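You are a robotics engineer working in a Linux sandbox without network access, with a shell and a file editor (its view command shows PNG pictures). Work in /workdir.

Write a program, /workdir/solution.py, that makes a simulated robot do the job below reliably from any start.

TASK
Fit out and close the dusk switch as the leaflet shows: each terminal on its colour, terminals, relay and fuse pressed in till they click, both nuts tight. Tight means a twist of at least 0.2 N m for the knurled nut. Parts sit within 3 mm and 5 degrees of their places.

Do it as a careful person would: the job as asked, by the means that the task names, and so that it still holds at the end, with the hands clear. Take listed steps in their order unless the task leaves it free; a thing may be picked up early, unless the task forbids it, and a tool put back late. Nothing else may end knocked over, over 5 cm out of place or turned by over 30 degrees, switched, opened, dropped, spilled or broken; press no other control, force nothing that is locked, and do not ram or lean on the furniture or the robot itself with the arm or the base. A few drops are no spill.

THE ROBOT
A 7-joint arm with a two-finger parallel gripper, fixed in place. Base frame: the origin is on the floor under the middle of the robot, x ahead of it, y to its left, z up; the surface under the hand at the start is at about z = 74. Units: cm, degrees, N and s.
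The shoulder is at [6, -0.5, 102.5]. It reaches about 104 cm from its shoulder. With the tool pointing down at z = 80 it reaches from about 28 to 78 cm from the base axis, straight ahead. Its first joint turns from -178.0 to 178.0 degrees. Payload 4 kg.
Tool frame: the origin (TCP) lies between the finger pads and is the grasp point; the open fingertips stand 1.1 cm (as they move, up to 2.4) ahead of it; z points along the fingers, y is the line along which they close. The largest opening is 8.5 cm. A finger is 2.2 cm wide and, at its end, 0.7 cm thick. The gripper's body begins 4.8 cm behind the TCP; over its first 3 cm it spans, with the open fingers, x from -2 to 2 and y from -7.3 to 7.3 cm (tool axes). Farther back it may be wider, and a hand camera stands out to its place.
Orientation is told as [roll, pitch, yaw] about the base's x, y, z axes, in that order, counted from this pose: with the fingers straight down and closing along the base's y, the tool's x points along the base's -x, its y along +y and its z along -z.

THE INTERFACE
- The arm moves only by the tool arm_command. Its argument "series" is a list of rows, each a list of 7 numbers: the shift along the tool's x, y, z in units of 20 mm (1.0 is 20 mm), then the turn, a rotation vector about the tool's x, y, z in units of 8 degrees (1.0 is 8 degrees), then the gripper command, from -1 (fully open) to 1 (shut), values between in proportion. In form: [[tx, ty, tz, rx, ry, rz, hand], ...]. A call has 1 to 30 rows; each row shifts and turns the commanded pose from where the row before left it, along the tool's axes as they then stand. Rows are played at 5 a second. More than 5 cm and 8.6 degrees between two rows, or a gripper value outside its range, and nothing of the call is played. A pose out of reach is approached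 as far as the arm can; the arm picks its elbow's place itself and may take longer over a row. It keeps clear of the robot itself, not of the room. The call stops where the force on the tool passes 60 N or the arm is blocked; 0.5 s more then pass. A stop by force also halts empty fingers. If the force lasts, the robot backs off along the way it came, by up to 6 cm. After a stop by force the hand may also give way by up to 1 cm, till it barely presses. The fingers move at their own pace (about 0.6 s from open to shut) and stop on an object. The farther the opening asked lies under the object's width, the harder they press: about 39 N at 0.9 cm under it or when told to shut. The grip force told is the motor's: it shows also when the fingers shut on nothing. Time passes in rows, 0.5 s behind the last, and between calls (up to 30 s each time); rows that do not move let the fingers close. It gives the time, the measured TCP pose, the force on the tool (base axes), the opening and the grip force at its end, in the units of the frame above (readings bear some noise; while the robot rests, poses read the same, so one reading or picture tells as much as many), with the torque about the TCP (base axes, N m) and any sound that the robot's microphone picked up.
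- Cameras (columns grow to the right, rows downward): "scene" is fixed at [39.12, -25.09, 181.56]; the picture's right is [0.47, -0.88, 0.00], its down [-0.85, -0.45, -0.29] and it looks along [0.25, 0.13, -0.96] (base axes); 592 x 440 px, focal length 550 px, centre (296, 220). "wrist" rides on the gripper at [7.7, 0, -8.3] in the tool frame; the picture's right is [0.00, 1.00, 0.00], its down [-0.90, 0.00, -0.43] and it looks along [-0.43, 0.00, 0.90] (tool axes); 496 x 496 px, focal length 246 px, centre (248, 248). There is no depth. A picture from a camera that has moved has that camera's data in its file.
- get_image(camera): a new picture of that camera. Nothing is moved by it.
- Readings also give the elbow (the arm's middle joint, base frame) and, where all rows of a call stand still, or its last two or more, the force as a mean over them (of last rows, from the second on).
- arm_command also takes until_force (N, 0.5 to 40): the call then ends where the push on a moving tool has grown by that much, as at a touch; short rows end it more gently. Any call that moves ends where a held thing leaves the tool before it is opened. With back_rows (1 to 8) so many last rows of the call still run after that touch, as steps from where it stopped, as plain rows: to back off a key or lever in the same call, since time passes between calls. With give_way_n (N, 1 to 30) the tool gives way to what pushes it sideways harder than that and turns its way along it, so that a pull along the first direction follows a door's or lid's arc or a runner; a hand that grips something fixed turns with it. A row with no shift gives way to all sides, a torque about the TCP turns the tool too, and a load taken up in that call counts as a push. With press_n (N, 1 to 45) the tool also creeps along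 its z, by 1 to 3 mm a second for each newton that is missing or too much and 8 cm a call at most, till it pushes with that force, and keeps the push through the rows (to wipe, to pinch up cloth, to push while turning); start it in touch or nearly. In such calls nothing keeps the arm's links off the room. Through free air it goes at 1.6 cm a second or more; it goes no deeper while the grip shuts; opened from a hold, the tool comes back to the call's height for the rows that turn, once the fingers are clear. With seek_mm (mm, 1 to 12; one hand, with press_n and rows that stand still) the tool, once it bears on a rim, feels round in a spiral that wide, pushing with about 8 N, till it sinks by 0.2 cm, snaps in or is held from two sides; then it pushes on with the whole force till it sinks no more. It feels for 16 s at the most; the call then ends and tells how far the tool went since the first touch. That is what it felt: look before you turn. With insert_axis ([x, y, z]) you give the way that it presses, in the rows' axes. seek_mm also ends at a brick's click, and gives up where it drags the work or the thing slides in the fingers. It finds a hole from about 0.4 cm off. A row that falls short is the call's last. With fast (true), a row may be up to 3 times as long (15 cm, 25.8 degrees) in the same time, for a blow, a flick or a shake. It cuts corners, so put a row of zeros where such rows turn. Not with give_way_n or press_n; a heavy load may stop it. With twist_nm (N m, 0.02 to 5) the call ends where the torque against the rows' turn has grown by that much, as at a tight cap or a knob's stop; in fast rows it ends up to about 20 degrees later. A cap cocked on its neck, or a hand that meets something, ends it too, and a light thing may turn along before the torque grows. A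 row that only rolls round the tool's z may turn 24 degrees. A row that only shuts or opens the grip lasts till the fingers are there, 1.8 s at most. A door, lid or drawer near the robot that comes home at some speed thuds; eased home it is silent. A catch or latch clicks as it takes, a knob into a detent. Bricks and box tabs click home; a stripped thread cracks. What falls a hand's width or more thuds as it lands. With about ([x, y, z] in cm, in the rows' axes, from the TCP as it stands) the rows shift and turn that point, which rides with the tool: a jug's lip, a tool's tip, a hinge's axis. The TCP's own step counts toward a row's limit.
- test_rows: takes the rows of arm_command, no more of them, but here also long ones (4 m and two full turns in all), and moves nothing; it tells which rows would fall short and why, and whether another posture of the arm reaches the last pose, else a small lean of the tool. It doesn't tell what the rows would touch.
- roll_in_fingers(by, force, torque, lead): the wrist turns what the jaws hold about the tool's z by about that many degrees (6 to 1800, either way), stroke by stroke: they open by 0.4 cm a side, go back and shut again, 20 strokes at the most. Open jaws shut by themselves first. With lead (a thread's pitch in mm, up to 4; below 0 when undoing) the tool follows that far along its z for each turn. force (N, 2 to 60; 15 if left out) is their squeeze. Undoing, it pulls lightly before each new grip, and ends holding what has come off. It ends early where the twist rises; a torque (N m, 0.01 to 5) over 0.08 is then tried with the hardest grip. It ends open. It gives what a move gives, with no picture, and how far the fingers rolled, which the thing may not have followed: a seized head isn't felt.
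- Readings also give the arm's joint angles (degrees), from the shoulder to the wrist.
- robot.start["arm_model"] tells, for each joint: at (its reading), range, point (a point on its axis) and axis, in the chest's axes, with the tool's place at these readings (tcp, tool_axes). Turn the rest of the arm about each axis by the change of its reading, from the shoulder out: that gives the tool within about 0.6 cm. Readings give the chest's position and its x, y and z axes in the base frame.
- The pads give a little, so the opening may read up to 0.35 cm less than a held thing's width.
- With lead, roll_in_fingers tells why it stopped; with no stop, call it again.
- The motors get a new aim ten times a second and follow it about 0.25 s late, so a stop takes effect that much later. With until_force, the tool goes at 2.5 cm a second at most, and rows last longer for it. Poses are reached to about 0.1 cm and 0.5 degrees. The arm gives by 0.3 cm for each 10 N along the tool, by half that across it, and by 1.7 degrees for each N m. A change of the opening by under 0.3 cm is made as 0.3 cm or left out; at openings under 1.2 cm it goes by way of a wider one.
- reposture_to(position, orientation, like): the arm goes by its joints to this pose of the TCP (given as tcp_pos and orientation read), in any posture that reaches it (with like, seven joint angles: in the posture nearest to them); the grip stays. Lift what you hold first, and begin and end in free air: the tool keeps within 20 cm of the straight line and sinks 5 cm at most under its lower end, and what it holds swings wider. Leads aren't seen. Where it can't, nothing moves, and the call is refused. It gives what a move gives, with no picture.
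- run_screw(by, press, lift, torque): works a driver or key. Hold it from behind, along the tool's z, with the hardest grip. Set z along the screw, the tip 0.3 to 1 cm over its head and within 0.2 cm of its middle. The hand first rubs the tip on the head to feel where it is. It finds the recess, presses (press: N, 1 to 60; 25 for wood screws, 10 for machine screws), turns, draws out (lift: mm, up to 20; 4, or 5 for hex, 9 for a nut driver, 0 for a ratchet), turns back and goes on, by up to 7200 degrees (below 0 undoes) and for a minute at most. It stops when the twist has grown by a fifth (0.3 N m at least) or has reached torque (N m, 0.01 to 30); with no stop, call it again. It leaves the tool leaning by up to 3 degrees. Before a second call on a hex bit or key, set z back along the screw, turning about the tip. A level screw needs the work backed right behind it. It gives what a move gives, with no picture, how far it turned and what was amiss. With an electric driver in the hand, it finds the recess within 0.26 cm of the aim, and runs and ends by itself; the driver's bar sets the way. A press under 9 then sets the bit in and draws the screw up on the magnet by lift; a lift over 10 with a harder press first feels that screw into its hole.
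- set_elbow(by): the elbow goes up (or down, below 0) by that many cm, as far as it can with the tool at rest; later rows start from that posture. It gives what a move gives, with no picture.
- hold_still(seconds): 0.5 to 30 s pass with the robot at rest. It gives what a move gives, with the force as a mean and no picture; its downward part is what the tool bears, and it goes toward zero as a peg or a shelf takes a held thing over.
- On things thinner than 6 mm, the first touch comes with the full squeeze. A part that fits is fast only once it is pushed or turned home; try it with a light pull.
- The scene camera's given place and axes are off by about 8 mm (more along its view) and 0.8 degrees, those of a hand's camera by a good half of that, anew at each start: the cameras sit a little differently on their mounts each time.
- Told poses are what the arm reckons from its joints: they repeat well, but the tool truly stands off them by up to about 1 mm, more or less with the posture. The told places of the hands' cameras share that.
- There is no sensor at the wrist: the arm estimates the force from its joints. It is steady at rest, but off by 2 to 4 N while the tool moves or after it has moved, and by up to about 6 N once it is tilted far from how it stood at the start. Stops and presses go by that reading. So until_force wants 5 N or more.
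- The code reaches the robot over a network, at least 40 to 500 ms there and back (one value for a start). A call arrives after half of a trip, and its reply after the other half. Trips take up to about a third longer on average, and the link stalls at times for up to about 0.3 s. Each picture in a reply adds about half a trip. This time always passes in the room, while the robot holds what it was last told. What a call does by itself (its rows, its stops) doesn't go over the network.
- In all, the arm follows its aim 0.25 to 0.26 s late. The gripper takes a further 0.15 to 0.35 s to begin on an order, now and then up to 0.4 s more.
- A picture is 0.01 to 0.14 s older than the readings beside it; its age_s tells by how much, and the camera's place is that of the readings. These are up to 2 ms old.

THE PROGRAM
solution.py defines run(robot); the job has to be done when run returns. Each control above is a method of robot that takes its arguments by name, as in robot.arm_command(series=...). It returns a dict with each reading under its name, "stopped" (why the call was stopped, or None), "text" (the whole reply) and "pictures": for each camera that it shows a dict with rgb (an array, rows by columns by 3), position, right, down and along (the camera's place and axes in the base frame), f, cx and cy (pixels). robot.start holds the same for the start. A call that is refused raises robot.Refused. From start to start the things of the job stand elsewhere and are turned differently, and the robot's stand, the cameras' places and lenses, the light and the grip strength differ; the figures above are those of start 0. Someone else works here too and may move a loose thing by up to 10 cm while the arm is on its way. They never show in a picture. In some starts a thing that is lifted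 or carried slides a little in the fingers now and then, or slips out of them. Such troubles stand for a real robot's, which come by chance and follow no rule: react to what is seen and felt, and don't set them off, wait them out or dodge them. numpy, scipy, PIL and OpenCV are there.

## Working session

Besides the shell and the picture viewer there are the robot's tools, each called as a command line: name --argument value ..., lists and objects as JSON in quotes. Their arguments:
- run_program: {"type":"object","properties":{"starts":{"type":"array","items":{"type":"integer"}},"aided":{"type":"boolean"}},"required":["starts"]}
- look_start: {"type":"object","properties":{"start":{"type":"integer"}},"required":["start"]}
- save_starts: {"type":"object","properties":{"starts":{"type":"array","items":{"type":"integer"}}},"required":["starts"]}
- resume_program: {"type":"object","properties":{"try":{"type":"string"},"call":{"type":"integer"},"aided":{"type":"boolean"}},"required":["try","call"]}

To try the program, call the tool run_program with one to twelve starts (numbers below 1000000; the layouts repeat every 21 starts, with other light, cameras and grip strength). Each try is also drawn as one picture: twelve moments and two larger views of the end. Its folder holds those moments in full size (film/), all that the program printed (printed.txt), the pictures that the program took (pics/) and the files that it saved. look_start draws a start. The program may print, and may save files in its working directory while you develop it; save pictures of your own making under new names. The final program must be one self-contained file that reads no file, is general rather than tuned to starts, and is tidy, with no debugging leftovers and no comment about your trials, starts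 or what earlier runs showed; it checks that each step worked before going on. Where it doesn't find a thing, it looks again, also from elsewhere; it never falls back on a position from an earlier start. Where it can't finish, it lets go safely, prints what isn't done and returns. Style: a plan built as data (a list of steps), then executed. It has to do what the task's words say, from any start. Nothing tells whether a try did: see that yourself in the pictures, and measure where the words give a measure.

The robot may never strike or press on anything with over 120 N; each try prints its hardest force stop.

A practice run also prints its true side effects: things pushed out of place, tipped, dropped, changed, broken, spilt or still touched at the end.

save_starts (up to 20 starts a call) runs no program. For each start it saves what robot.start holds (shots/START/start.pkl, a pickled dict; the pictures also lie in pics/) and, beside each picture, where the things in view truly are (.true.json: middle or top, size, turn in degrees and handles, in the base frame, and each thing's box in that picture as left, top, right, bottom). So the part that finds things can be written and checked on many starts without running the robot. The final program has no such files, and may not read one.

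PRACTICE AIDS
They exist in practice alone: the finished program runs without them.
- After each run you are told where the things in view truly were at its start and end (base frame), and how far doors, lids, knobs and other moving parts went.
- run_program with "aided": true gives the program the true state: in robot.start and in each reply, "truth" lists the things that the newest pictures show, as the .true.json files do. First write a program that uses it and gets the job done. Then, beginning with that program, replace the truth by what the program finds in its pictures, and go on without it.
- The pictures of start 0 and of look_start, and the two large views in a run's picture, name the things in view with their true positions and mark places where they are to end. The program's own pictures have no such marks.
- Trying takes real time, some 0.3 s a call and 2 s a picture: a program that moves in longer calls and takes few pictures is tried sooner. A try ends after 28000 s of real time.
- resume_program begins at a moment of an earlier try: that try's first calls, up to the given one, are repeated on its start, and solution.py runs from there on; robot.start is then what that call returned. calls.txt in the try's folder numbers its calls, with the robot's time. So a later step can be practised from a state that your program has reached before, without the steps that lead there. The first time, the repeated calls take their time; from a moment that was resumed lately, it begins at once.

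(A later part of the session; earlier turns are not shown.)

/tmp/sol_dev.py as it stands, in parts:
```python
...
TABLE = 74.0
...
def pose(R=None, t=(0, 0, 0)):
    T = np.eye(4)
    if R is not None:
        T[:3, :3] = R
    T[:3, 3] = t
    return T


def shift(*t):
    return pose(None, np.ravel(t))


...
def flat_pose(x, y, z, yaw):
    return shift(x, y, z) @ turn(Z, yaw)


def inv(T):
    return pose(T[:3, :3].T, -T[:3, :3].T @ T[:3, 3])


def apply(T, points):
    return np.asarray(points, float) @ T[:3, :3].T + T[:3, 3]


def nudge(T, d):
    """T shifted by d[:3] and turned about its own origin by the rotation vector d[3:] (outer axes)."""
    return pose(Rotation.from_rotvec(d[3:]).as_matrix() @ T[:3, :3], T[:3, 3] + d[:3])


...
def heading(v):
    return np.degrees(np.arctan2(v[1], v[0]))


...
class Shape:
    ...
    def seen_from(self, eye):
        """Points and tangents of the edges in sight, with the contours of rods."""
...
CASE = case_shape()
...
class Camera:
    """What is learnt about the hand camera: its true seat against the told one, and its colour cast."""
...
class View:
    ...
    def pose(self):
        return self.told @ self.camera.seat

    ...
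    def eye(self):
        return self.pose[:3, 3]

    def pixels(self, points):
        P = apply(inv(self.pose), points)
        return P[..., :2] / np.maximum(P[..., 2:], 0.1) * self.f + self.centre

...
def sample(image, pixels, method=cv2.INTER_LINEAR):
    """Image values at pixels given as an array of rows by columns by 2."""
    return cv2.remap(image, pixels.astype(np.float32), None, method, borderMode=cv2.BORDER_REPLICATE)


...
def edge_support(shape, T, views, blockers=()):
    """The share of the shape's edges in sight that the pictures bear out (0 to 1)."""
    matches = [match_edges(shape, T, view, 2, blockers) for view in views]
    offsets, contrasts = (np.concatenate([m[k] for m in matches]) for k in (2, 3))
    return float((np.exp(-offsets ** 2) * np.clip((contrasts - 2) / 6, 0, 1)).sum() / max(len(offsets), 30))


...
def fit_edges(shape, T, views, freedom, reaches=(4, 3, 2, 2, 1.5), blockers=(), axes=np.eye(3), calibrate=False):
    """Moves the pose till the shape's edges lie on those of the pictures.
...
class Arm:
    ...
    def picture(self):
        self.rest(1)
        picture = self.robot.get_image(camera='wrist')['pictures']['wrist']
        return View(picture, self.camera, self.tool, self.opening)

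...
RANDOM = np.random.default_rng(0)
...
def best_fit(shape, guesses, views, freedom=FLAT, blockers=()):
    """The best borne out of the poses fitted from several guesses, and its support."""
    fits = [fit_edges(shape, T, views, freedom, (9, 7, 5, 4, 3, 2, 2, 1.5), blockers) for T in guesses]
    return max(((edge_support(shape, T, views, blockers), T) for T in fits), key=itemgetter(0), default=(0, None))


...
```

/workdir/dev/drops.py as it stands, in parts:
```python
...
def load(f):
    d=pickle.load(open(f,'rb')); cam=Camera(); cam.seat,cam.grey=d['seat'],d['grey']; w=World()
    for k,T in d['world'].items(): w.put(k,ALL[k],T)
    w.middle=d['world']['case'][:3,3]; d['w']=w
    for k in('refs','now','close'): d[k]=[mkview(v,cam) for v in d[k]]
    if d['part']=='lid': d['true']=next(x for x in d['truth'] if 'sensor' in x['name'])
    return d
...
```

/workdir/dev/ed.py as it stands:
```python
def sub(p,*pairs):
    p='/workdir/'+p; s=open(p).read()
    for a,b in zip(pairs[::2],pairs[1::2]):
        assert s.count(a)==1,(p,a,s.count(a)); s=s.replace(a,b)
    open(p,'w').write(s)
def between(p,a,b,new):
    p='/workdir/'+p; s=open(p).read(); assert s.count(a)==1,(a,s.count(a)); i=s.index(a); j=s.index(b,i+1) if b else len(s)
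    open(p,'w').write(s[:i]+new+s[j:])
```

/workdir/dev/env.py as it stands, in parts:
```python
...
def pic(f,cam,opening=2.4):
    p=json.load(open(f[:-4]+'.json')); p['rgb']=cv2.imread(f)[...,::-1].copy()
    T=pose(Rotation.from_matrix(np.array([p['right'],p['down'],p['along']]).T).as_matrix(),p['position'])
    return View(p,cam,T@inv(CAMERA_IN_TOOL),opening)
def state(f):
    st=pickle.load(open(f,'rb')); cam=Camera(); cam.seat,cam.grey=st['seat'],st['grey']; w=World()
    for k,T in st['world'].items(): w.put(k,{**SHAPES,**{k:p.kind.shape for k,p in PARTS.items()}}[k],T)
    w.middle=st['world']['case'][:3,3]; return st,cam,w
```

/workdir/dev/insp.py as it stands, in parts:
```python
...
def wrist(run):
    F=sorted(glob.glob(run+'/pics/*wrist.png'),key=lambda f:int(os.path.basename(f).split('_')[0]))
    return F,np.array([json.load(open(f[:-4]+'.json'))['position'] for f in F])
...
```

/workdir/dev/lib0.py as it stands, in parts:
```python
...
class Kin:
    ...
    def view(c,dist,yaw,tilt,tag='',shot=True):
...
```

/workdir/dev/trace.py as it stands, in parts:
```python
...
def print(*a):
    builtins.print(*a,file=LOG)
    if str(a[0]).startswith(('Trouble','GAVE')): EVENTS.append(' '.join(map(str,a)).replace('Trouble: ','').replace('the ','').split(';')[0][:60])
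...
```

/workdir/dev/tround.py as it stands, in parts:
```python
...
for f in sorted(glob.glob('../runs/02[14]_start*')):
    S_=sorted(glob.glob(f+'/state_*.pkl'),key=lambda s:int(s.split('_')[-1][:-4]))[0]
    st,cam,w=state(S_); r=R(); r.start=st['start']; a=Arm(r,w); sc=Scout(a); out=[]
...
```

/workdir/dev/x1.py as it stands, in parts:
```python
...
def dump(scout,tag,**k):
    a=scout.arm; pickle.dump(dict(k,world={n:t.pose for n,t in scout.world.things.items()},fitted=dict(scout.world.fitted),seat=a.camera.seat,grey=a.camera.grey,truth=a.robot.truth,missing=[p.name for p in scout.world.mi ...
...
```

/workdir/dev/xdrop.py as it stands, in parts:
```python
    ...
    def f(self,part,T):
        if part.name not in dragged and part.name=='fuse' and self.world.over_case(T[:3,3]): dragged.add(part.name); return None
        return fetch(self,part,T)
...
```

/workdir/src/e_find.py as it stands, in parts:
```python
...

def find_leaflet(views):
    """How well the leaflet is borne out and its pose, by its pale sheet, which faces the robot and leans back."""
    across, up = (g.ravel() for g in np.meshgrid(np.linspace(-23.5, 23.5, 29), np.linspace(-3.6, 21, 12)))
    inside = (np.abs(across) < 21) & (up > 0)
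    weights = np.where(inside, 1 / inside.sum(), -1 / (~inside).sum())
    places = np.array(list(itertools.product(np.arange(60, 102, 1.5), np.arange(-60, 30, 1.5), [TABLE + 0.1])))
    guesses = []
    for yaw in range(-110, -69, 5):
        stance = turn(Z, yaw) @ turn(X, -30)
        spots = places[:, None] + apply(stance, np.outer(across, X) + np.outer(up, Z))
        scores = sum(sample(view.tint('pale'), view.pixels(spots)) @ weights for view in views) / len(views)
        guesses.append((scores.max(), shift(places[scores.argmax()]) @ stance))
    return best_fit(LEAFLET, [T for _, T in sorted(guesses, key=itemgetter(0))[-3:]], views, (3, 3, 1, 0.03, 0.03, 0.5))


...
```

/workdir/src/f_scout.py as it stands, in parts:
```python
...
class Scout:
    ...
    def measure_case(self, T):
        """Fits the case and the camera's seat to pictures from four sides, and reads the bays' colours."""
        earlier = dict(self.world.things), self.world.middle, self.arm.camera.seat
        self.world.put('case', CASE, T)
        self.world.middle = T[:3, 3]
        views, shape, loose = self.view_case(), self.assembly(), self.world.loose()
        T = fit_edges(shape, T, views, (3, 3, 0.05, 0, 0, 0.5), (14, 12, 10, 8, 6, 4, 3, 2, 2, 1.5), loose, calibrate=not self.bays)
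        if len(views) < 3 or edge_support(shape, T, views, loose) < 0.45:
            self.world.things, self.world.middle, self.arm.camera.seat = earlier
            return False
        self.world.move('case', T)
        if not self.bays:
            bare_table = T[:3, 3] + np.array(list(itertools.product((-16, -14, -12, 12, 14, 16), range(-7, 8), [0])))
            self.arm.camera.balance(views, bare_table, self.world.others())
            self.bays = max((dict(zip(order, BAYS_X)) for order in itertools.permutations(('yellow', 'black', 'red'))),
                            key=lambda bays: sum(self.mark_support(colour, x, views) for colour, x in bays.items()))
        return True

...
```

View /tmp/m.png

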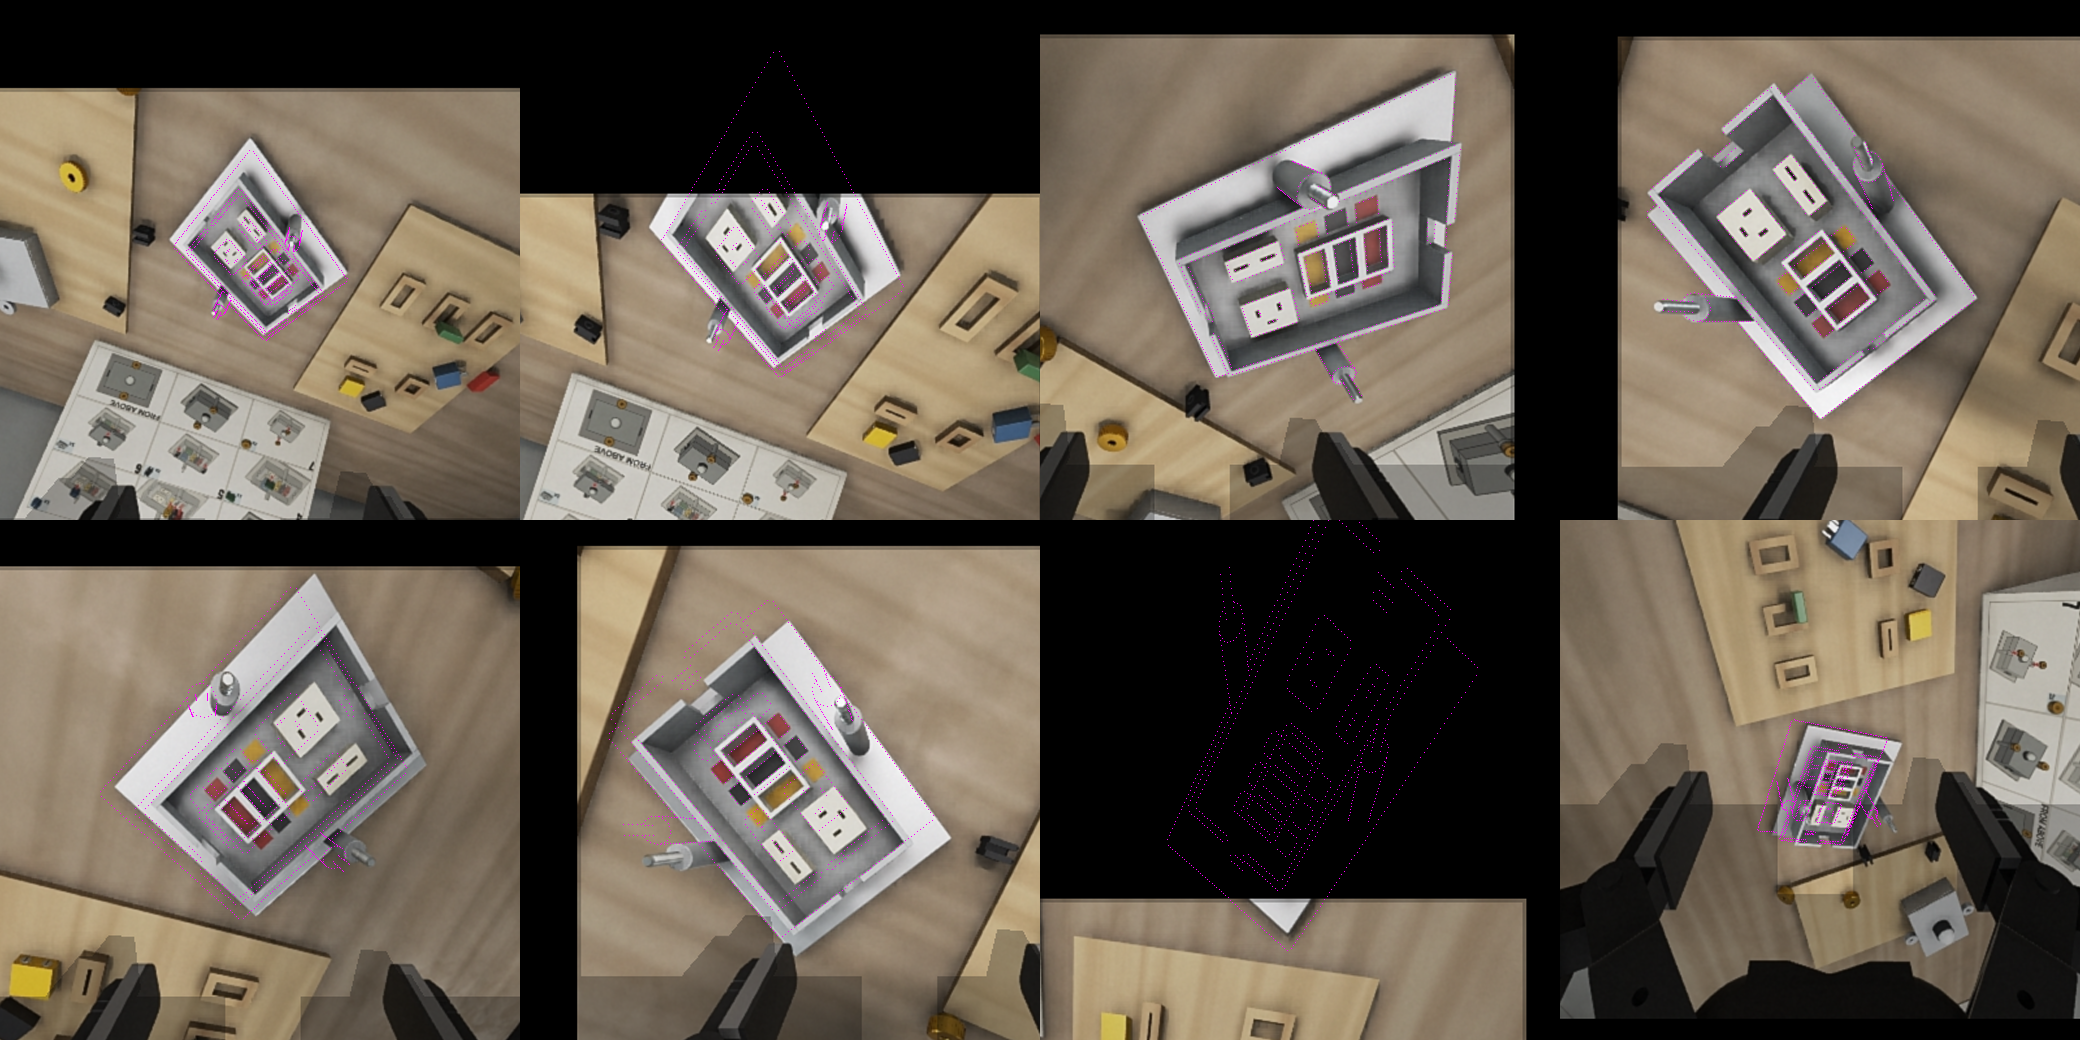

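```bash
cd /workdir/dev; cat > tcal.py <<'E'
from insp import *
seen=set(); D=[]
for run in sorted(glob.glob('/workdir/runs/02[1-6]_start*'))[::-1]:
    s=run.split('start')[1]
    S_=sorted(glob.glob(run+'/state_*.pkl'),key=lambda f:int(f.split('_')[-1][:-4]))
    if s in seen or not S_: continue
    F,P=wrist(run)
    if len(F)<8 or abs(P[1][0]-44.5)>1: continue
    seen.add(s); st,cam,w=state(S_[0])
    V=[pic(f,cam,8.5) for f in F[3:7]]; T=w.things['case'].pose
    print(s,cam.seat[:3,3],np.degrees(Rotation.from_matrix(cam.seat[:3,:3]).as_rotvec()),np.array([edge_support(CASE,T,[v]) for v in V]))
    D.append((s,F[1:7],T,cam.seat,cam.grey))
pickle.dump(D,open('cal.pkl','wb'))
E
python3 tcal.py
```

```text
8 [-0.38  0.21  0.44] [-0.01 -0.43 -0.26] [0.9  0.77 0.86 0.91]
58 [-0.07 -0.09  0.2 ] [-0.1  -0.39  0.13] [0.82 0.87 0.85 0.86]
56 [-0.03  0.02 -1.03] [ 0.07 -0.08  0.42] [0.89 0.92 0.9  0.91]
52 [0.17 0.28 0.06] [ 0.22  0.02 -0.14] [0.88 0.84 0.87 0.84]
51 [-0.28 -0.38 -0.33] [0.04 0.33 0.39] [0.9  0.91 0.89 0.91]
47 [-0.01  0.08  0.3 ] [ 0.22  0.47 -0.13] [0.88 0.9  0.88 0.92]
45 [-0.02  0.37 -0.98] [-0.11 -0.33 -0.03] [0.68 0.64 0.66 0.71]
44 [-0.12  0.22 -0.13] [0.3  0.2  0.05] [0.87 0.88 0.86 0.9 ]
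42 [ 0.25 -0.07 -0.4 ] [ 1.01  0.88 -3.25] [0.66 0.74 0.3  0.53]
4 [ 0.41 -0.13  0.53] [0.09 0.02 0.07] [0.82 0.89 0.86 0.88]
19 [ 0.13 -0.11 -0.47] [ 0.19 -0.09  0.17] [0.91 0.89 0.88 0.9 ]
11 [-0.14 -0.4   0.32] [-0.02 -0.13  0.09] [0.89 0.88 0.86 0.87]
40 [-0.51  0.22 -0.14] [0.3  0.08 0.04] [0.9  0.9  0.87 0.87]
38 [-0.16  0.59  0.69] [ 0.35 -0.    0.05] [0.86 0.87 0.88 0.88]
36 [-0.26  0.36 -0.71] [-0.33  0.41  0.09] [0.89 0.89 0.9  0.92]
34 [-0.18  0.51 -0.46] [-0.36  0.35 -0.18] [0.84 0.87 0.85 0.9 ]
33 [-0.2  -0.06  0.47] [ 0.41  0.52 -0.61] [0.83 0.89 0.85 0.85]
31 [-0.12  0.32 -0.26] [ 0.08 -0.26  0.18] [0.87 0.85 0.87 0.89]
29 [-0.11  0.16  0.38] [0.03 0.08 0.38] [0.89 0.92 0.86 0.9 ]
28 [ 0.03 -0.13  0.92] [ 0.28 -0.04 -0.28] [0.9  0.89 0.88 0.87]
27 [-0.06  0.56 -0.19] [ 0.3  -0.48  0.42] [0.85 0.86 0.88 0.89]
25 [-0.01 -0.08  0.25] [ 0.3  -0.24 -0.03] [0.86 0.88 0.86 0.88]
23 [-0.07  0.36  0.4 ] [ 0.15 -0.47 -0.06] [0.87 0.9  0.88 0.9 ]
22 [-0.29 -0.01  0.03] [ 0.1   0.06 -0.02] [0.85 0.91 0.87 0.9 ]
9 [-0.58  0.2   0.01] [ 0.29 -0.38  0.15] [0.91 0.91 0.87 0.91]
6 [-0.14  0.1  -0.5 ] [0.5  0.14 0.14] [0.88 0.88 0.88 0.89]
5 [-0.11 -0.69  0.2 ] [ 0.12 -0.11 -0.15] [0.87 0.9  0.86 0.88]
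18 [-0.14  0.02  0.94] [ 0.34  0.13 -0.12] [0.84 0.83 0.88 0.82]
17 [-0.23  0.08 -0.81] [ 0.22 -0.09 -0.32] [0.87 0.88 0.84 0.88]
15 [ 0.12 -0.13  0.34] [ 0.39 -0.72  0.09] [0.86 0.86 0.87 0.9 ]
14 [-0.31  0.04 -0.1 ] [ 0.27 -0.04 -0.17] [0.9  0.87 0.91 0.89]
1 [-0.11  0.16  1.01] [ 0.39  0.59 -0.36] [0.85 0.88 0.86 0.84]
7 [-0.05  0.28 -0.13] [ 0.08 -0.15 -0.43] [0.89 0.86 0.88 0.88]
3 [-0.59  0.09  0.22] [-0.08 -0.13 -0.19] [0.77 0.72 0.81 0.84]
2 [0.27 0.32 0.15] [0.35 0.16 0.31] [0.88 0.91 0.88 0.9 ]
16 [-0.14  0.52 -0.36] [0.02 0.47 0.24] [0.85 0.9  0.87 0.88]
13 [ 0.54 -0.14  0.13] [ 0.3  -0.05 -0.1 ] [0.85 0.9  0.87 0.9 ]
12 [-0.22  0.24 -0.53] [ 0.36  0.16 -0.08] [0.88 0.91 0.88 0.88]
10 [-0.15 -0.24 -0.3 ] [0.03 0.08 0.29] [0.88 0.87 0.9  0.92]
0 [ 0.23 -0.16 -0.35] [-0.21 -0.33 -0.22] [0.85 0.83 0.74 0.85]
```

```bash
cd /workdir/dev; cat > tcal2.py <<'E'
from insp import *
D=pickle.load(open('cal.pkl','rb')); rng=np.random.default_rng(1)
R=(14, 12, 10, 8, 6, 4, 3, 2, 2, 1.5)
def old(T,views):
    return fit_edges(CASE,T,views,(3,3,0.05,0,0,0.5),R,calibrate=True)
def new(T0,views):
    cam=views[0].camera; fits=[]
    for k in range(16):
        cam.seat=shift(RANDOM.normal(size=3)*0.5*(k>0))
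        T=fit_edges(CASE,nudge(T0,RANDOM.normal(size=6)*(.5,.5,0,0,0,.02)*(k>0)),views,(3,3,0.05,0,0,0.5),R,calibrate=True)
        fits.append((min(edge_support(CASE,T,[v]) for v in views),T,cam.seat))
        if fits[-1][0]>.8: break
    _,T,cam.seat=max(fits,key=itemgetter(0)); new.n=k+1
    return T
bad=[0,0]; n=0
for s,F,T0,seat,grey in D:
    out=[]
    for trial in range(4):
        cam=Camera(); cam.grey=grey; V=[pic(f,cam,8.5) for f in F]
        if trial and s!='42':
            err=nudge(np.eye(4),rng.normal(size=6)*(.55,.55,.9,.008,.008,.008))
            for v in V: v.told=v.told@seat@inv(err)
        elif trial: continue
        sup,G=best_fit(CASE,[nudge(T0,rng.normal(size=6)*(.6,.6,0,0,0,.03)) for _ in range(3)],V[:1])
        r=[]
        for j,f in enumerate((old,new)):
            cam.seat=np.eye(4); t=time.time(); T=f(G,V[2:]); m=min(edge_support(CASE,T,[v]) for v in V[2:]); r.append(m); bad[j]+=m<.6
        n+=1; out.append(f'{sup:.2f}:{r[0]:.2f}>{r[1]:.2f}({new.n},{time.time()-t:.0f}s)')
        if s in('42','45','3','0') and not trial: print('   ',cam.seat[:3,3],np.degrees(Rotation.from_matrix(cam.seat[:3,:3]).as_rotvec()),T[:3,3],T0[:3,3])
    print(s,*out,flush=True)
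print(bad,n)
E
timeout 560 python3 tcal2.py
```

```text
8 0.83:0.77>0.77(16,10s) 0.82:0.77>0.77(16,7s) 0.77:0.77>0.77(16,7s) 0.54:0.77>0.77(16,8s)
58 0.83:0.82>0.82(1,0s) 0.81:0.28>0.82(11,6s) 0.72:0.82>0.82(1,1s) 0.49:0.30>0.82(5,3s)
56 0.75:0.89>0.89(1,0s) 0.54:0.88>0.88(1,0s) 0.77:0.88>0.88(1,0s) 0.78:0.22>0.89(2,1s)
52 0.88:0.84>0.84(1,0s) 0.72:0.25>0.84(10,5s) 0.88:0.26>0.84(2,1s) 0.45:0.84>0.84(1,0s)
51 0.80:0.89>0.89(1,0s) 0.79:0.89>0.89(1,1s) 0.47:0.89>0.89(1,0s) 0.67:0.89>0.89(1,0s)
47 0.83:0.88>0.88(1,0s) 0.85:0.88>0.88(1,1s) 0.85:0.88>0.88(1,0s) 0.83:0.23>0.88(14,7s)
    [-0.02  0.36 -0.96] [-0.12 -0.32 -0.06] [ 63.31 -15.35  73.9 ] [ 63.3  -15.35  73.92]
45 0.53:0.64>0.64(16,8s) 0.67:0.64>0.64(16,7s) 0.67:0.64>0.64(16,7s) 0.57:0.64>0.64(16,7s)
44 0.80:0.86>0.86(1,0s) 0.70:0.19>0.85(3,1s) 0.63:0.50>0.86(5,2s) 0.53:0.24>0.86(5,2s)
    [-0.2  -0.46 -0.24] [ 0.55 -0.51  0.03] [ 59.47 -12.49  74.02] [ 59.87 -11.76  74.  ]
42 0.83:0.30>0.89(10,5s)
4 0.74:0.82>0.82(1,0s) 0.64:0.82>0.82(1,0s) 0.67:0.82>0.82(1,1s) 0.83:0.30>0.82(8,4s)
19 0.88:0.88>0.88(1,1s) 0.72:0.40>0.88(3,1s) 0.88:0.29>0.88(5,2s) 0.86:0.30>0.40(16,8s)
11 0.79:0.86>0.86(1,1s) 0.93:0.29>0.86(2,1s) 0.74:0.86>0.86(1,1s) 0.57:0.86>0.86(1,0s)
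40 0.85:0.87>0.87(1,1s) 0.88:0.87>0.87(1,1s) 0.79:0.29>0.87(15,7s) 0.79:0.87>0.87(1,0s)
38 0.89:0.86>0.86(1,0s) 0.79:0.86>0.86(1,1s) 0.60:0.86>0.86(1,1s) 0.50:0.86>0.86(1,1s)
36 0.63:0.89>0.89(1,1s) 0.84:0.89>0.89(1,1s) 0.80:0.89>0.89(1,0s) 0.60:0.39>0.89(3,1s)
34 0.65:0.84>0.84(1,1s) 0.85:0.35>0.84(11,5s) 0.64:0.52>0.59(16,7s) 0.59:0.84>0.84(1,0s)
33 0.82:0.83>0.83(1,0s) 0.56:0.83>0.83(1,1s) 0.52:0.29>0.50(16,7s) 0.84:0.83>0.83(1,0s)
31 0.74:0.85>0.85(1,1s) 0.65:0.30>0.85(2,1s) 0.55:0.34>0.85(5,2s) 0.85:0.85>0.85(1,0s)
29 0.84:0.86>0.86(1,0s) 0.78:0.38>0.86(5,2s) 0.81:0.86>0.86(1,0s) 0.66:0.49>0.86(2,1s)
28 0.59:0.87>0.87(1,0s) 0.60:0.87>0.87(1,0s) 0.45:0.87>0.87(1,0s) 0.52:0.21>0.28(16,7s)
27 0.77:0.85>0.85(1,1s) 0.88:0.85>0.85(1,1s) 0.76:0.85>0.85(1,1s) 0.70:0.85>0.85(1,1s)
25 0.84:0.86>0.86(1,0s) 0.80:0.86>0.86(1,0s) 0.58:0.86>0.86(1,0s) 0.73:0.86>0.86(1,0s)
23 0.85:0.87>0.87(1,1s) 0.69:0.87>0.87(1,1s) 0.77:0.87>0.87(1,1s) 0.83:0.23>0.88(2,1s)
22 0.80:0.85>0.85(1,0s) 0.40:0.23>0.85(3,1s) 0.79:0.85>0.85(1,1s) 0.75:0.85>0.85(1,1s)
9 0.82:0.87>0.87(1,1s) 0.46:0.87>0.87(1,0s) 0.62:0.23>0.87(4,2s) 0.64:0.25>0.59(16,8s)
6 0.82:0.87>0.87(1,0s) 0.59:0.87>0.87(1,1s) 0.86:0.87>0.87(1,1s) 0.80:0.87>0.87(1,1s)
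5 0.68:0.86>0.86(1,1s) 0.61:0.53>0.86(8,4s) 0.89:0.86>0.86(1,1s) 0.74:0.64>0.86(2,1s)
18 0.71:0.82>0.82(1,1s) 0.79:0.82>0.82(1,0s) 0.70:0.57>0.82(7,3s) 0.62:0.82>0.82(1,1s)
17 0.62:0.84>0.84(1,1s) 0.47:0.84>0.84(1,1s) 0.67:0.84>0.84(1,0s) 0.66:0.84>0.84(1,1s)
15 0.68:0.86>0.86(1,0s) 0.69:0.86>0.86(1,0s) 0.72:0.86>0.86(1,1s) 0.69:0.24>0.42(16,8s)
14 0.88:0.87>0.87(1,1s) 0.61:0.19>0.29(16,7s) 0.69:0.87>0.87(1,1s) 0.82:0.87>0.87(1,1s)
1 0.65:0.84>0.84(1,1s) 0.85:0.84>0.84(1,1s) 0.56:0.21>0.30(16,7s) 0.85:0.84>0.84(1,0s)
7 0.80:0.86>0.86(1,0s) 0.81:0.87>0.87(1,0s) 0.51:0.86>0.86(1,1s) 0.77:0.86>0.86(1,0s)
    [-0.59  0.08  0.26] [-0.07 -0.12 -0.23] [ 63.34 -15.2   73.87] [ 63.34 -15.2   73.9 ]
3 0.59:0.73>0.73(16,8s) 0.37:0.29>0.34(16,8s) 0.54:0.73>0.73(16,8s) 0.59:0.20>0.73(16,8s)
2 0.85:0.88>0.88(1,0s) 0.86:0.88>0.88(1,1s) 0.60:0.23>0.88(2,1s) 0.86:0.88>0.88(1,1s)
16 0.76:0.85>0.85(1,1s) 0.89:0.24>0.85(5,2s) 0.88:0.85>0.85(1,0s) 0.60:0.35>0.85(10,5s)
13 0.87:0.85>0.85(1,0s) 0.60:0.85>0.85(1,0s) 0.45:0.25>0.85(15,7s) 0.80:0.85>0.85(1,0s)
12 0.77:0.88>0.88(1,1s) 0.83:0.46>0.88(3,1s) 0.80:0.24>0.37(16,7s) 0.78:0.22>0.26(16,7s)
10 0.86:0.87>0.87(1,0s) 0.44:0.23>0.87(4,2s) 0.75:0.87>0.87(1,1s) 0.46:0.87>0.87(1,0s)
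    [ 0.24 -0.13 -0.43] [-0.23 -0.4  -0.05] [ 59.45 -12.42  74.21] [ 59.45 -12.42  74.12]
0 0.78:0.76>0.76(16,7s) 0.79:0.76>0.76(16,7s) 0.80:0.37>0.76(16,8s) 0.46:0.76>0.76(16,7s)
[45, 11] 157
```

```bash
cd /workdir/dev; python3 - <<'E'
s=open('tcal2.py').read()
a=s.index('def new'); b=s.index('bad=[0,0]')
s=s[:a]+'''def new(T0,views):
    guesses=[shift(x,y,0)@T0 for x,y in itertools.product(np.linspace(-3,3,5),repeat=2)]
    fits=[best_fit(CASE,guesses,[view],(3,3,1,0.02,0.02,0.5)) for view in views]
    A=np.concatenate([np.c_[np.eye(3)[:,:2],-view.told[:3,:3]] for view in views])
    x,y,*seat=np.linalg.lstsq(A,np.concatenate([T[:3,3]-TABLE*Z for _,T in fits]),rcond=None)[0]
    views[0].camera.seat=shift(seat); new.n='%.2f'%min(f[0] for f in fits)
    return fit_edges(CASE,flat_pose(x,y,TABLE,heading(max(fits,key=itemgetter(0))[1][:3,0])),views,(3,3,0.05,0,0,0.5),(8,6,4,3,2,2,1.5),calibrate=True)
'''+s[b:]
s=s.replace("for s,F,T0,seat,grey in D:","for s,F,T0,seat,grey in D[int(sys.argv[1])::2]:")
open('tcal3.py','w').write(s)
E
(OMP_NUM_THREADS=1 timeout 570 python3 tcal3.py 0 > /tmp/c0 &  OMP_NUM_THREADS=1 timeout 570 python3 tcal3.py 1 > /tmp/c1; wait); cat /tmp/c0 /tmp/c1
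```

```text
8 0.83:0.77>0.77(0.63,9s) 0.82:0.77>0.77(0.90,8s) 0.77:0.77>0.77(0.56,8s) 0.54:0.77>0.77(0.56,8s)
56 0.75:0.88>0.89(0.72,8s) 0.89:0.25>0.89(0.91,8s) 0.79:0.89>0.89(0.91,9s) 0.51:0.26>0.89(0.91,9s)
51 0.80:0.89>0.89(0.57,9s) 0.51:0.89>0.89(0.90,9s) 0.72:0.89>0.89(0.60,9s) 0.73:0.55>0.89(0.90,9s)
    [-0.03  0.26 -1.05] [-0.14 -0.44  1.06] [ 63.17 -15.34  73.93] [ 63.3  -15.35  73.92]
45 0.52:0.64>0.51(0.51,8s) 0.65:0.26>0.64(0.54,8s) 0.71:0.30>0.27(0.49,8s) 0.48:0.64>0.32(0.39,8s)
    [-0.2  -0.46 -0.24] [ 0.55 -0.51  0.03] [ 59.47 -12.49  74.02] [ 59.87 -11.76  74.  ]
42 0.83:0.30>0.89(0.90,8s)
19 0.88:0.88>0.88(0.89,8s) 0.65:0.88>0.88(0.89,8s) 0.89:0.88>0.88(0.89,8s) 0.80:0.24>0.88(0.89,8s)
40 0.85:0.87>0.87(0.61,8s) 0.65:0.87>0.87(0.89,8s) 0.62:0.32>0.87(0.55,8s) 0.58:0.34>0.87(0.59,7s)
36 0.63:0.89>0.89(0.90,8s) 0.81:0.38>0.89(0.54,8s) 0.69:0.30>0.89(0.61,8s) 0.78:0.89>0.89(0.90,8s)
33 0.82:0.83>0.83(0.85,7s) 0.81:0.83>0.83(0.85,6s) 0.86:0.83>0.83(0.85,6s) 0.61:0.83>0.83(0.84,6s)
29 0.84:0.86>0.86(0.61,6s) 0.60:0.86>0.86(0.56,5s) 0.74:0.86>0.86(0.86,6s) 0.74:0.28>0.86(0.63,5s)
27 0.77:0.85>0.85(0.88,5s) 0.87:0.85>0.85(0.59,5s) 0.86:0.26>0.85(0.57,5s) 0.84:0.27>0.85(0.61,5s)
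23 0.85:0.87>0.87(0.88,5s) 0.85:0.61>0.87(0.88,5s) 0.77:0.87>0.87(0.88,5s) 0.71:0.49>0.88(0.88,5s)
9 0.82:0.87>0.87(0.90,5s) 0.83:0.87>0.87(0.60,5s) 0.80:0.29>0.87(0.90,5s) 0.64:0.87>0.87(0.56,5s)
5 0.68:0.86>0.86(0.88,5s) 0.85:0.63>0.86(0.58,5s) 0.64:0.86>0.86(0.88,5s) 0.58:0.69>0.86(0.58,5s)
17 0.62:0.84>0.84(0.86,5s) 0.74:0.84>0.84(0.86,5s) 0.61:0.84>0.84(0.61,5s) 0.49:0.35>0.84(0.49,5s)
14 0.88:0.87>0.87(0.87,5s) 0.82:0.27>0.87(0.59,5s) 0.69:0.87>0.87(0.87,5s) 0.59:0.87>0.29(0.49,5s)
7 0.80:0.87>0.86(0.88,5s) 0.52:0.86>0.24(0.41,5s) 0.51:0.22>0.86(0.55,6s) 0.76:0.86>0.86(0.88,6s)
2 0.85:0.88>0.88(0.89,6s) 0.63:0.24>0.88(0.90,6s) 0.55:0.34>0.88(0.47,6s) 0.82:0.88>0.88(0.55,6s)
13 0.87:0.85>0.85(0.55,6s) 0.82:0.36>0.85(0.86,6s) 0.85:0.85>0.85(0.86,6s) 0.67:0.85>0.85(0.86,6s)
10 0.86:0.87>0.87(0.89,6s) 0.61:0.87>0.87(0.89,6s) 0.40:0.87>0.87(0.89,6s) 0.52:0.26>0.87(0.89,6s)
[23, 5] 77
58 0.83:0.82>0.82(0.87,9s) 0.82:0.82>0.82(0.87,9s) 0.79:0.82>0.82(0.56,9s) 0.50:0.82>0.50(0.39,8s)
52 0.88:0.84>0.84(0.87,9s) 0.84:0.28>0.84(0.87,8s) 0.77:0.84>0.84(0.59,9s) 0.44:0.30>0.31(0.44,9s)
47 0.83:0.88>0.88(0.89,9s) 0.60:0.88>0.88(0.49,8s) 0.71:0.88>0.88(0.89,9s) 0.71:0.35>0.88(0.89,8s)
44 0.80:0.85>0.85(0.88,9s) 0.76:0.49>0.86(0.88,8s) 0.80:0.27>0.85(0.49,8s) 0.52:0.85>0.85(0.37,8s)
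4 0.74:0.82>0.82(0.86,9s) 0.89:0.82>0.82(0.86,8s) 0.49:0.30>0.82(0.39,8s) 0.73:0.27>0.82(0.86,8s)
11 0.79:0.86>0.86(0.88,8s) 0.93:0.86>0.86(0.88,8s) 0.93:0.86>0.86(0.88,8s) 0.86:0.29>0.86(0.88,8s)
38 0.89:0.86>0.86(0.54,8s) 0.71:0.86>0.86(0.59,8s) 0.68:0.86>0.86(0.61,8s) 0.56:0.86>0.26(0.52,8s)
34 0.65:0.84>0.84(0.87,8s) 0.81:0.25>0.84(0.87,7s) 0.66:0.53>0.84(0.59,6s) 0.58:0.45>0.84(0.57,6s)
31 0.74:0.85>0.85(0.87,6s) 0.75:0.85>0.85(0.87,6s) 0.63:0.85>0.85(0.87,6s) 0.71:0.29>0.85(0.87,5s)
28 0.59:0.87>0.87(0.88,5s) 0.88:0.87>0.87(0.59,5s) 0.64:0.39>0.50(0.45,5s) 0.60:0.87>0.87(0.49,5s)
25 0.84:0.86>0.86(0.87,5s) 0.73:0.40>0.86(0.87,5s) 0.85:0.86>0.86(0.49,5s) 0.91:0.86>0.86(0.87,5s)
22 0.80:0.85>0.85(0.87,6s) 0.69:0.85>0.85(0.87,5s) 0.37:0.23>0.34(0.29,5s) 0.79:0.85>0.85(0.87,5s)
6 0.82:0.87>0.88(0.89,5s) 0.87:0.87>0.87(0.89,5s) 0.82:0.88>0.87(0.89,5s) 0.67:0.31>0.88(0.47,5s)
18 0.71:0.82>0.82(0.53,5s) 0.83:0.82>0.82(0.84,5s) 0.57:0.82>0.82(0.49,5s) 0.56:0.82>0.82(0.48,5s)
15 0.68:0.86>0.86(0.86,5s) 0.59:0.86>0.40(0.47,5s) 0.76:0.86>0.86(0.51,5s) 0.67:0.86>0.86(0.60,5s)
1 0.65:0.84>0.84(0.58,5s) 0.45:0.24>0.36(0.43,5s) 0.88:0.26>0.84(0.85,5s) 0.82:0.84>0.84(0.88,6s)
    [-0.59  0.09  0.22] [-0.08 -0.12 -0.19] [ 63.34 -15.2   73.9 ] [ 63.34 -15.2   73.9 ]
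3 0.59:0.73>0.72(0.77,6s) 0.55:0.30>0.72(0.48,6s) 0.58:0.73>0.72(0.77,6s) 0.42:0.30>0.72(0.48,6s)
16 0.76:0.85>0.85(0.88,6s) 0.85:0.85>0.85(0.87,6s) 0.69:0.31>0.85(0.59,6s) 0.83:0.85>0.85(0.88,6s)
12 0.77:0.88>0.88(0.89,6s) 0.59:0.38>0.88(0.50,6s) 0.85:0.88>0.88(0.89,6s) 0.41:0.43>0.88(0.41,6s)
```

```bash
cd /workdir/dev; python3 - <<'E'
s=open('tcal2.py').read()
a=s.index('def new'); b=s.index('bad=[0,0]')
s=s[:a]+'''def shifted_guesses(shape,T,view):
    points,tangents=shape.seen_from(apply(inv(T),view.eye))
    points,ahead=apply(T,points[::2]),apply(T,(points+0.1*tangents)[::2])
    angles=2*np.arctan2(*(view.pixels(ahead)-view.pixels(points)).T[::-1])
    shifts=np.array(list(itertools.product(np.arange(-4.4,4.5,0.2),np.arange(-4.4,4.5,0.2),(-2,-1,0,1,2))))
    grain=sample(cv2.GaussianBlur(view.grain,(0,0),2),view.pixels(points+shifts[:,None]))
    return [shift(shifts[k])@T for k in np.argsort(-grain[...,0]@np.cos(angles)-grain[...,1]@np.sin(angles))[:6]]
def new(T0,views):
    fits=[best_fit(CASE,shifted_guesses(CASE,T0,view),[view],(3,3,1,0.02,0.02,0.5)) for view in views]
    A=np.concatenate([np.c_[np.eye(3)[:,:2],-view.told[:3,:3]] for view in views])
    x,y,*seat=np.linalg.lstsq(A,np.concatenate([T[:3,3]-TABLE*Z for _,T in fits]),rcond=None)[0]
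    views[0].camera.seat=shift(seat); new.n='%.2f'%min(f[0] for f in fits)
    return fit_edges(CASE,flat_pose(x,y,TABLE,heading(max(fits,key=itemgetter(0))[1][:3,0])),views,(3,3,0.05,0,0,0.5),(6,4,3,2,2,1.5),calibrate=True)
'''+s[b:]
s=s.replace("for s,F,T0,seat,grey in D:","for s,F,T0,seat,grey in D[int(sys.argv[1])::2]:")
open('tcal3.py','w').write(s)
E
(OMP_NUM_THREADS=1 timeout 570 python3 tcal3.py 0 > /tmp/c0 &  OMP_NUM_THREADS=1 timeout 570 python3 tcal3.py 1 > /tmp/c1; wait); cat /tmp/c0 /tmp/c1
```

```text
8 0.83:0.77>0.77(0.90,3s) 0.82:0.77>0.77(0.90,3s) 0.77:0.77>0.77(0.90,3s) 0.54:0.77>0.77(0.90,3s)
56 0.75:0.88>0.89(0.91,3s) 0.89:0.25>0.89(0.91,3s) 0.79:0.89>0.89(0.91,3s) 0.51:0.26>0.89(0.91,3s)
51 0.80:0.89>0.89(0.90,3s) 0.51:0.89>0.89(0.90,3s) 0.72:0.89>0.89(0.90,3s) 0.73:0.55>0.89(0.90,3s)
    [-0.02  0.37 -0.99] [-0.11 -0.33 -0.03] [ 63.3  -15.35  73.92] [ 63.3  -15.35  73.92]
45 0.52:0.64>0.64(0.68,3s) 0.65:0.26>0.64(0.68,3s) 0.71:0.30>0.64(0.68,3s) 0.48:0.64>0.64(0.68,3s)
    [-0.2  -0.46 -0.24] [ 0.55 -0.51  0.03] [ 59.47 -12.49  74.02] [ 59.87 -11.76  74.  ]
42 0.83:0.30>0.89(0.90,3s)
19 0.88:0.88>0.88(0.89,3s) 0.65:0.88>0.88(0.89,3s) 0.89:0.88>0.88(0.89,3s) 0.80:0.24>0.88(0.89,3s)
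40 0.85:0.87>0.87(0.89,3s) 0.65:0.87>0.87(0.89,3s) 0.62:0.32>0.87(0.89,3s) 0.58:0.34>0.87(0.89,3s)
36 0.63:0.89>0.89(0.90,3s) 0.81:0.38>0.89(0.90,3s) 0.69:0.30>0.89(0.90,3s) 0.78:0.89>0.89(0.90,3s)
33 0.82:0.83>0.83(0.85,3s) 0.81:0.83>0.83(0.85,3s) 0.86:0.83>0.83(0.85,3s) 0.61:0.83>0.83(0.85,3s)
29 0.84:0.86>0.86(0.86,3s) 0.60:0.86>0.86(0.86,3s) 0.74:0.86>0.86(0.86,3s) 0.74:0.28>0.86(0.86,3s)
27 0.77:0.85>0.85(0.88,3s) 0.87:0.85>0.85(0.88,3s) 0.86:0.26>0.85(0.88,3s) 0.84:0.27>0.85(0.88,3s)
23 0.85:0.87>0.87(0.88,3s) 0.85:0.61>0.87(0.88,3s) 0.77:0.87>0.87(0.88,3s) 0.71:0.49>0.88(0.88,3s)
9 0.82:0.87>0.87(0.90,3s) 0.83:0.87>0.87(0.90,3s) 0.80:0.29>0.87(0.90,3s) 0.64:0.87>0.87(0.90,3s)
5 0.68:0.86>0.86(0.88,3s) 0.85:0.63>0.86(0.88,3s) 0.64:0.86>0.86(0.88,3s) 0.58:0.69>0.86(0.88,3s)
17 0.62:0.84>0.84(0.86,3s) 0.74:0.84>0.84(0.86,3s) 0.61:0.84>0.84(0.86,3s) 0.49:0.35>0.84(0.86,3s)
14 0.88:0.87>0.87(0.87,3s) 0.82:0.27>0.87(0.87,3s) 0.69:0.87>0.87(0.87,3s) 0.59:0.87>0.87(0.87,3s)
7 0.80:0.87>0.86(0.88,3s) 0.52:0.86>0.86(0.88,3s) 0.51:0.22>0.86(0.88,3s) 0.76:0.86>0.86(0.88,3s)
2 0.85:0.88>0.88(0.89,3s) 0.63:0.24>0.88(0.90,3s) 0.55:0.34>0.88(0.89,3s) 0.82:0.88>0.88(0.90,3s)
13 0.87:0.85>0.85(0.86,3s) 0.82:0.36>0.85(0.86,3s) 0.85:0.85>0.85(0.86,3s) 0.67:0.85>0.85(0.86,3s)
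10 0.86:0.87>0.87(0.89,3s) 0.61:0.87>0.87(0.89,3s) 0.40:0.87>0.87(0.89,3s) 0.52:0.26>0.87(0.89,3s)
[23, 0] 77
58 0.83:0.82>0.82(0.87,3s) 0.82:0.82>0.82(0.87,3s) 0.79:0.82>0.82(0.87,3s) 0.50:0.82>0.82(0.87,3s)
52 0.88:0.84>0.84(0.87,3s) 0.84:0.28>0.84(0.87,3s) 0.77:0.84>0.84(0.87,3s) 0.44:0.30>0.84(0.87,3s)
47 0.83:0.88>0.88(0.89,3s) 0.60:0.88>0.88(0.89,3s) 0.71:0.88>0.88(0.89,3s) 0.71:0.35>0.88(0.89,3s)
44 0.80:0.85>0.85(0.88,3s) 0.76:0.49>0.86(0.88,3s) 0.80:0.27>0.85(0.88,3s) 0.52:0.85>0.86(0.88,3s)
4 0.74:0.82>0.82(0.86,3s) 0.89:0.82>0.82(0.86,3s) 0.49:0.30>0.82(0.86,3s) 0.73:0.27>0.82(0.86,3s)
11 0.79:0.86>0.86(0.88,3s) 0.93:0.86>0.86(0.88,3s) 0.93:0.86>0.86(0.88,3s) 0.86:0.29>0.86(0.88,3s)
38 0.89:0.86>0.86(0.87,3s) 0.71:0.86>0.86(0.87,3s) 0.68:0.86>0.86(0.87,3s) 0.56:0.86>0.86(0.87,3s)
34 0.65:0.84>0.84(0.87,3s) 0.81:0.25>0.84(0.87,3s) 0.66:0.53>0.84(0.87,3s) 0.58:0.45>0.84(0.87,3s)
31 0.74:0.85>0.85(0.87,3s) 0.75:0.85>0.85(0.87,3s) 0.63:0.85>0.85(0.87,3s) 0.71:0.29>0.85(0.87,3s)
28 0.59:0.87>0.87(0.88,3s) 0.88:0.87>0.87(0.88,3s) 0.64:0.39>0.87(0.88,3s) 0.60:0.87>0.87(0.88,3s)
25 0.84:0.86>0.86(0.87,3s) 0.73:0.40>0.86(0.87,3s) 0.85:0.86>0.86(0.87,3s) 0.91:0.86>0.86(0.87,3s)
22 0.80:0.85>0.85(0.87,3s) 0.69:0.85>0.85(0.87,3s) 0.37:0.23>0.30(0.29,3s) 0.79:0.85>0.85(0.87,3s)
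6 0.82:0.87>0.87(0.89,3s) 0.87:0.87>0.87(0.89,3s) 0.82:0.88>0.87(0.89,3s) 0.67:0.31>0.88(0.89,3s)
18 0.71:0.82>0.82(0.84,3s) 0.83:0.82>0.82(0.84,3s) 0.57:0.82>0.82(0.84,3s) 0.56:0.82>0.82(0.84,3s)
15 0.68:0.86>0.86(0.86,3s) 0.59:0.86>0.86(0.86,3s) 0.76:0.86>0.86(0.86,3s) 0.67:0.86>0.86(0.86,2s)
1 0.65:0.84>0.84(0.88,3s) 0.45:0.24>0.84(0.88,2s) 0.88:0.26>0.84(0.88,3s) 0.82:0.84>0.84(0.88,3s)
    [-0.59  0.09  0.22] [-0.08 -0.12 -0.19] [ 63.34 -15.2   73.9 ] [ 63.34 -15.2   73.9 ]
3 0.59:0.73>0.72(0.77,3s) 0.55:0.30>0.72(0.77,3s) 0.58:0.73>0.72(0.77,3s) 0.42:0.30>0.72(0.77,3s)
16 0.76:0.85>0.85(0.88,3s) 0.85:0.85>0.85(0.88,3s) 0.69:0.31>0.85(0.88,3s) 0.83:0.85>0.85(0.88,3s)
12 0.77:0.88>0.88(0.89,3s) 0.59:0.38>0.88(0.89,3s) 0.85:0.88>0.88(0.89,3s) 0.41:0.43>0.88(0.89,3s)
    [ 0.23 -0.16 -0.35] [-0.21 -0.33 -0.22] [ 59.45 -12.42  74.12] [ 59.45 -12.42  74.12]
0 0.78:0.76>0.74(0.81,3s) 0.69:0.26>0.74(0.81,3s) 0.76:0.76>0.74(0.81,3s) 0.67:0.27>0.74(0.81,3s)
[25, 1] 80
```

```bash
cd /workdir/dev; cat > e1.py <<'E'
from ed import *
sub('../src/e_find.py','''def find_leaflet(views):''','''def shifted_guesses(shape, T, view):
    """The shifts of a large thing, by a few cm, at which its edges run best along those of a picture."""
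    points, tangents = shape.seen_from(apply(inv(T), view.eye))
    points, ahead = apply(T, points[::2]), apply(T, (points + 0.1 * tangents)[::2])
    angles = 2 * np.arctan2(*(view.pixels(ahead) - view.pixels(points)).T[::-1])
    steps = np.arange(-4.4, 4.5, 0.2)
    shifts = np.array(list(itertools.product(steps, steps, range(-2, 3))))
    grain = sample(cv2.GaussianBlur(view.grain, (0, 0), 2), view.pixels(points + shifts[:, None]))
    return [shift(shifts[k]) @ T for k in np.argsort(-grain[..., 0] @ np.cos(angles) - grain[..., 1] @ np.sin(angles))[:6]]


def fit_from_all_sides(shape, guess, views, blockers, calibrate):
    """The pose of a large thing on the table, fitted to each picture and then to all of them.

    With calibrate, the differences between the pictures' own fits give the camera's seat.
    """
    fits = [best_fit(shape, shifted_guesses(shape, guess, view), [view], (3, 3, 1, 0.02, 0.02, 0.5), blockers) for view in views]
    best = max(fits, key=itemgetter(0))[1]
    x, y = best[:2, 3]
    if calibrate:
        rows = np.concatenate([np.c_[X, Y, -view.pose[:3, :3]] for view in views])
        x, y, *offset = np.linalg.lstsq(rows, np.ravel([T[:3, 3] - TABLE * Z for _, T in fits]), rcond=None)[0]
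        views[0].camera.seat = views[0].camera.seat @ shift(offset)
    return fit_edges(shape, flat_pose(x, y, TABLE, heading(best[:3, 0])), views, (3, 3, 0.05, 0, 0, 0.5),
                     (6, 4, 3, 2, 2, 1.5), blockers, calibrate=calibrate)


def find_leaflet(views):''')
sub('../src/f_scout.py','''        T = fit_edges(shape, T, views, (3, 3, 0.05, 0, 0, 0.5), (14, 12, 10, 8, 6, 4, 3, 2, 2, 1.5), loose, calibrate=not self.bays)
        if len(views) < 3 or edge_support(shape, T, views, loose) < 0.45:
''','''        T = fit_from_all_sides(shape, T, views, loose, calibrate=not self.bays)
        if len(views) < 3 or min(edge_support(shape, T, [view], loose) for view in views) < 0.42:
''')
E
python3 e1.py; sed -n 218,232p ../runs/026_start45/calls.txt | cut -c1-300; cat > t45.py <<'E'
from insp import *
run='/workdir/runs/026_start45'
F,P=wrist(run); F2,_=wrist('/workdir/runs/026_start42')
ims=[cv2.imread(f) for f in (F[3],F[4],F[16],F2[3])]
cv2.imwrite('/tmp/m.png',np.hstack(ims))
E
python3 t45.py
```

```text
218 488.6 s get_image
219 491.3 s arm_command
220 492.0 s arm_command
221 493.8 s arm_command
222 495.6 s arm_command
223 496.5 s arm_command
224 496.6 s get_image
225 503.4 s reposture_to
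226 504.1 s arm_command
227 506.1 s arm_command
228 519.0 s reposture_to
229 520.3 s reposture_to
230 521.1 s arm_command
231 521.2 s get_image
232 530.7 s reposture_toTraceback (most recent call last):
  File "/workdir/dev/e1.py", line 2, in <module>
    sub('../src/e_find.py','''def find_leaflet(views):''','''def shifted_guesses(shape, T, view):
    ~~~^^^^^^^^^^^^^^^^^^^^^^^^^^^^^^^^^^^^^^^^^^^^^^^^^^^^^^^^^^^^^^^^^^^^^^^^^^^^^^^^^^^^^^^^^^
        """The shifts of a large thing, by a few cm, at which its edges run best along those of a picture."""
        ^^^^^^^^^^^^^^^^^^^^^^^^^^^^^^^^^^^^^^^^^^^^^^^^^^^^^^^^^^^^^^^^^^^^^^^^^^^^^^^^^^^^^^^^^^^^^^^^^^^^^
    ...<24 lines>...
    
    
    def find_leaflet(views):''')
    ^^^^^^^^^^^^^^^^^^^^^^^^^^^^
  File "/workdir/dev/ed.py", line 2, in sub
    p='/workdir/'+p; s=open(p).read()
                       ~~~~^^^
FileNotFoundError: [Errno 2] No such file or directory: '/workdir/../src/e_find.py'
```

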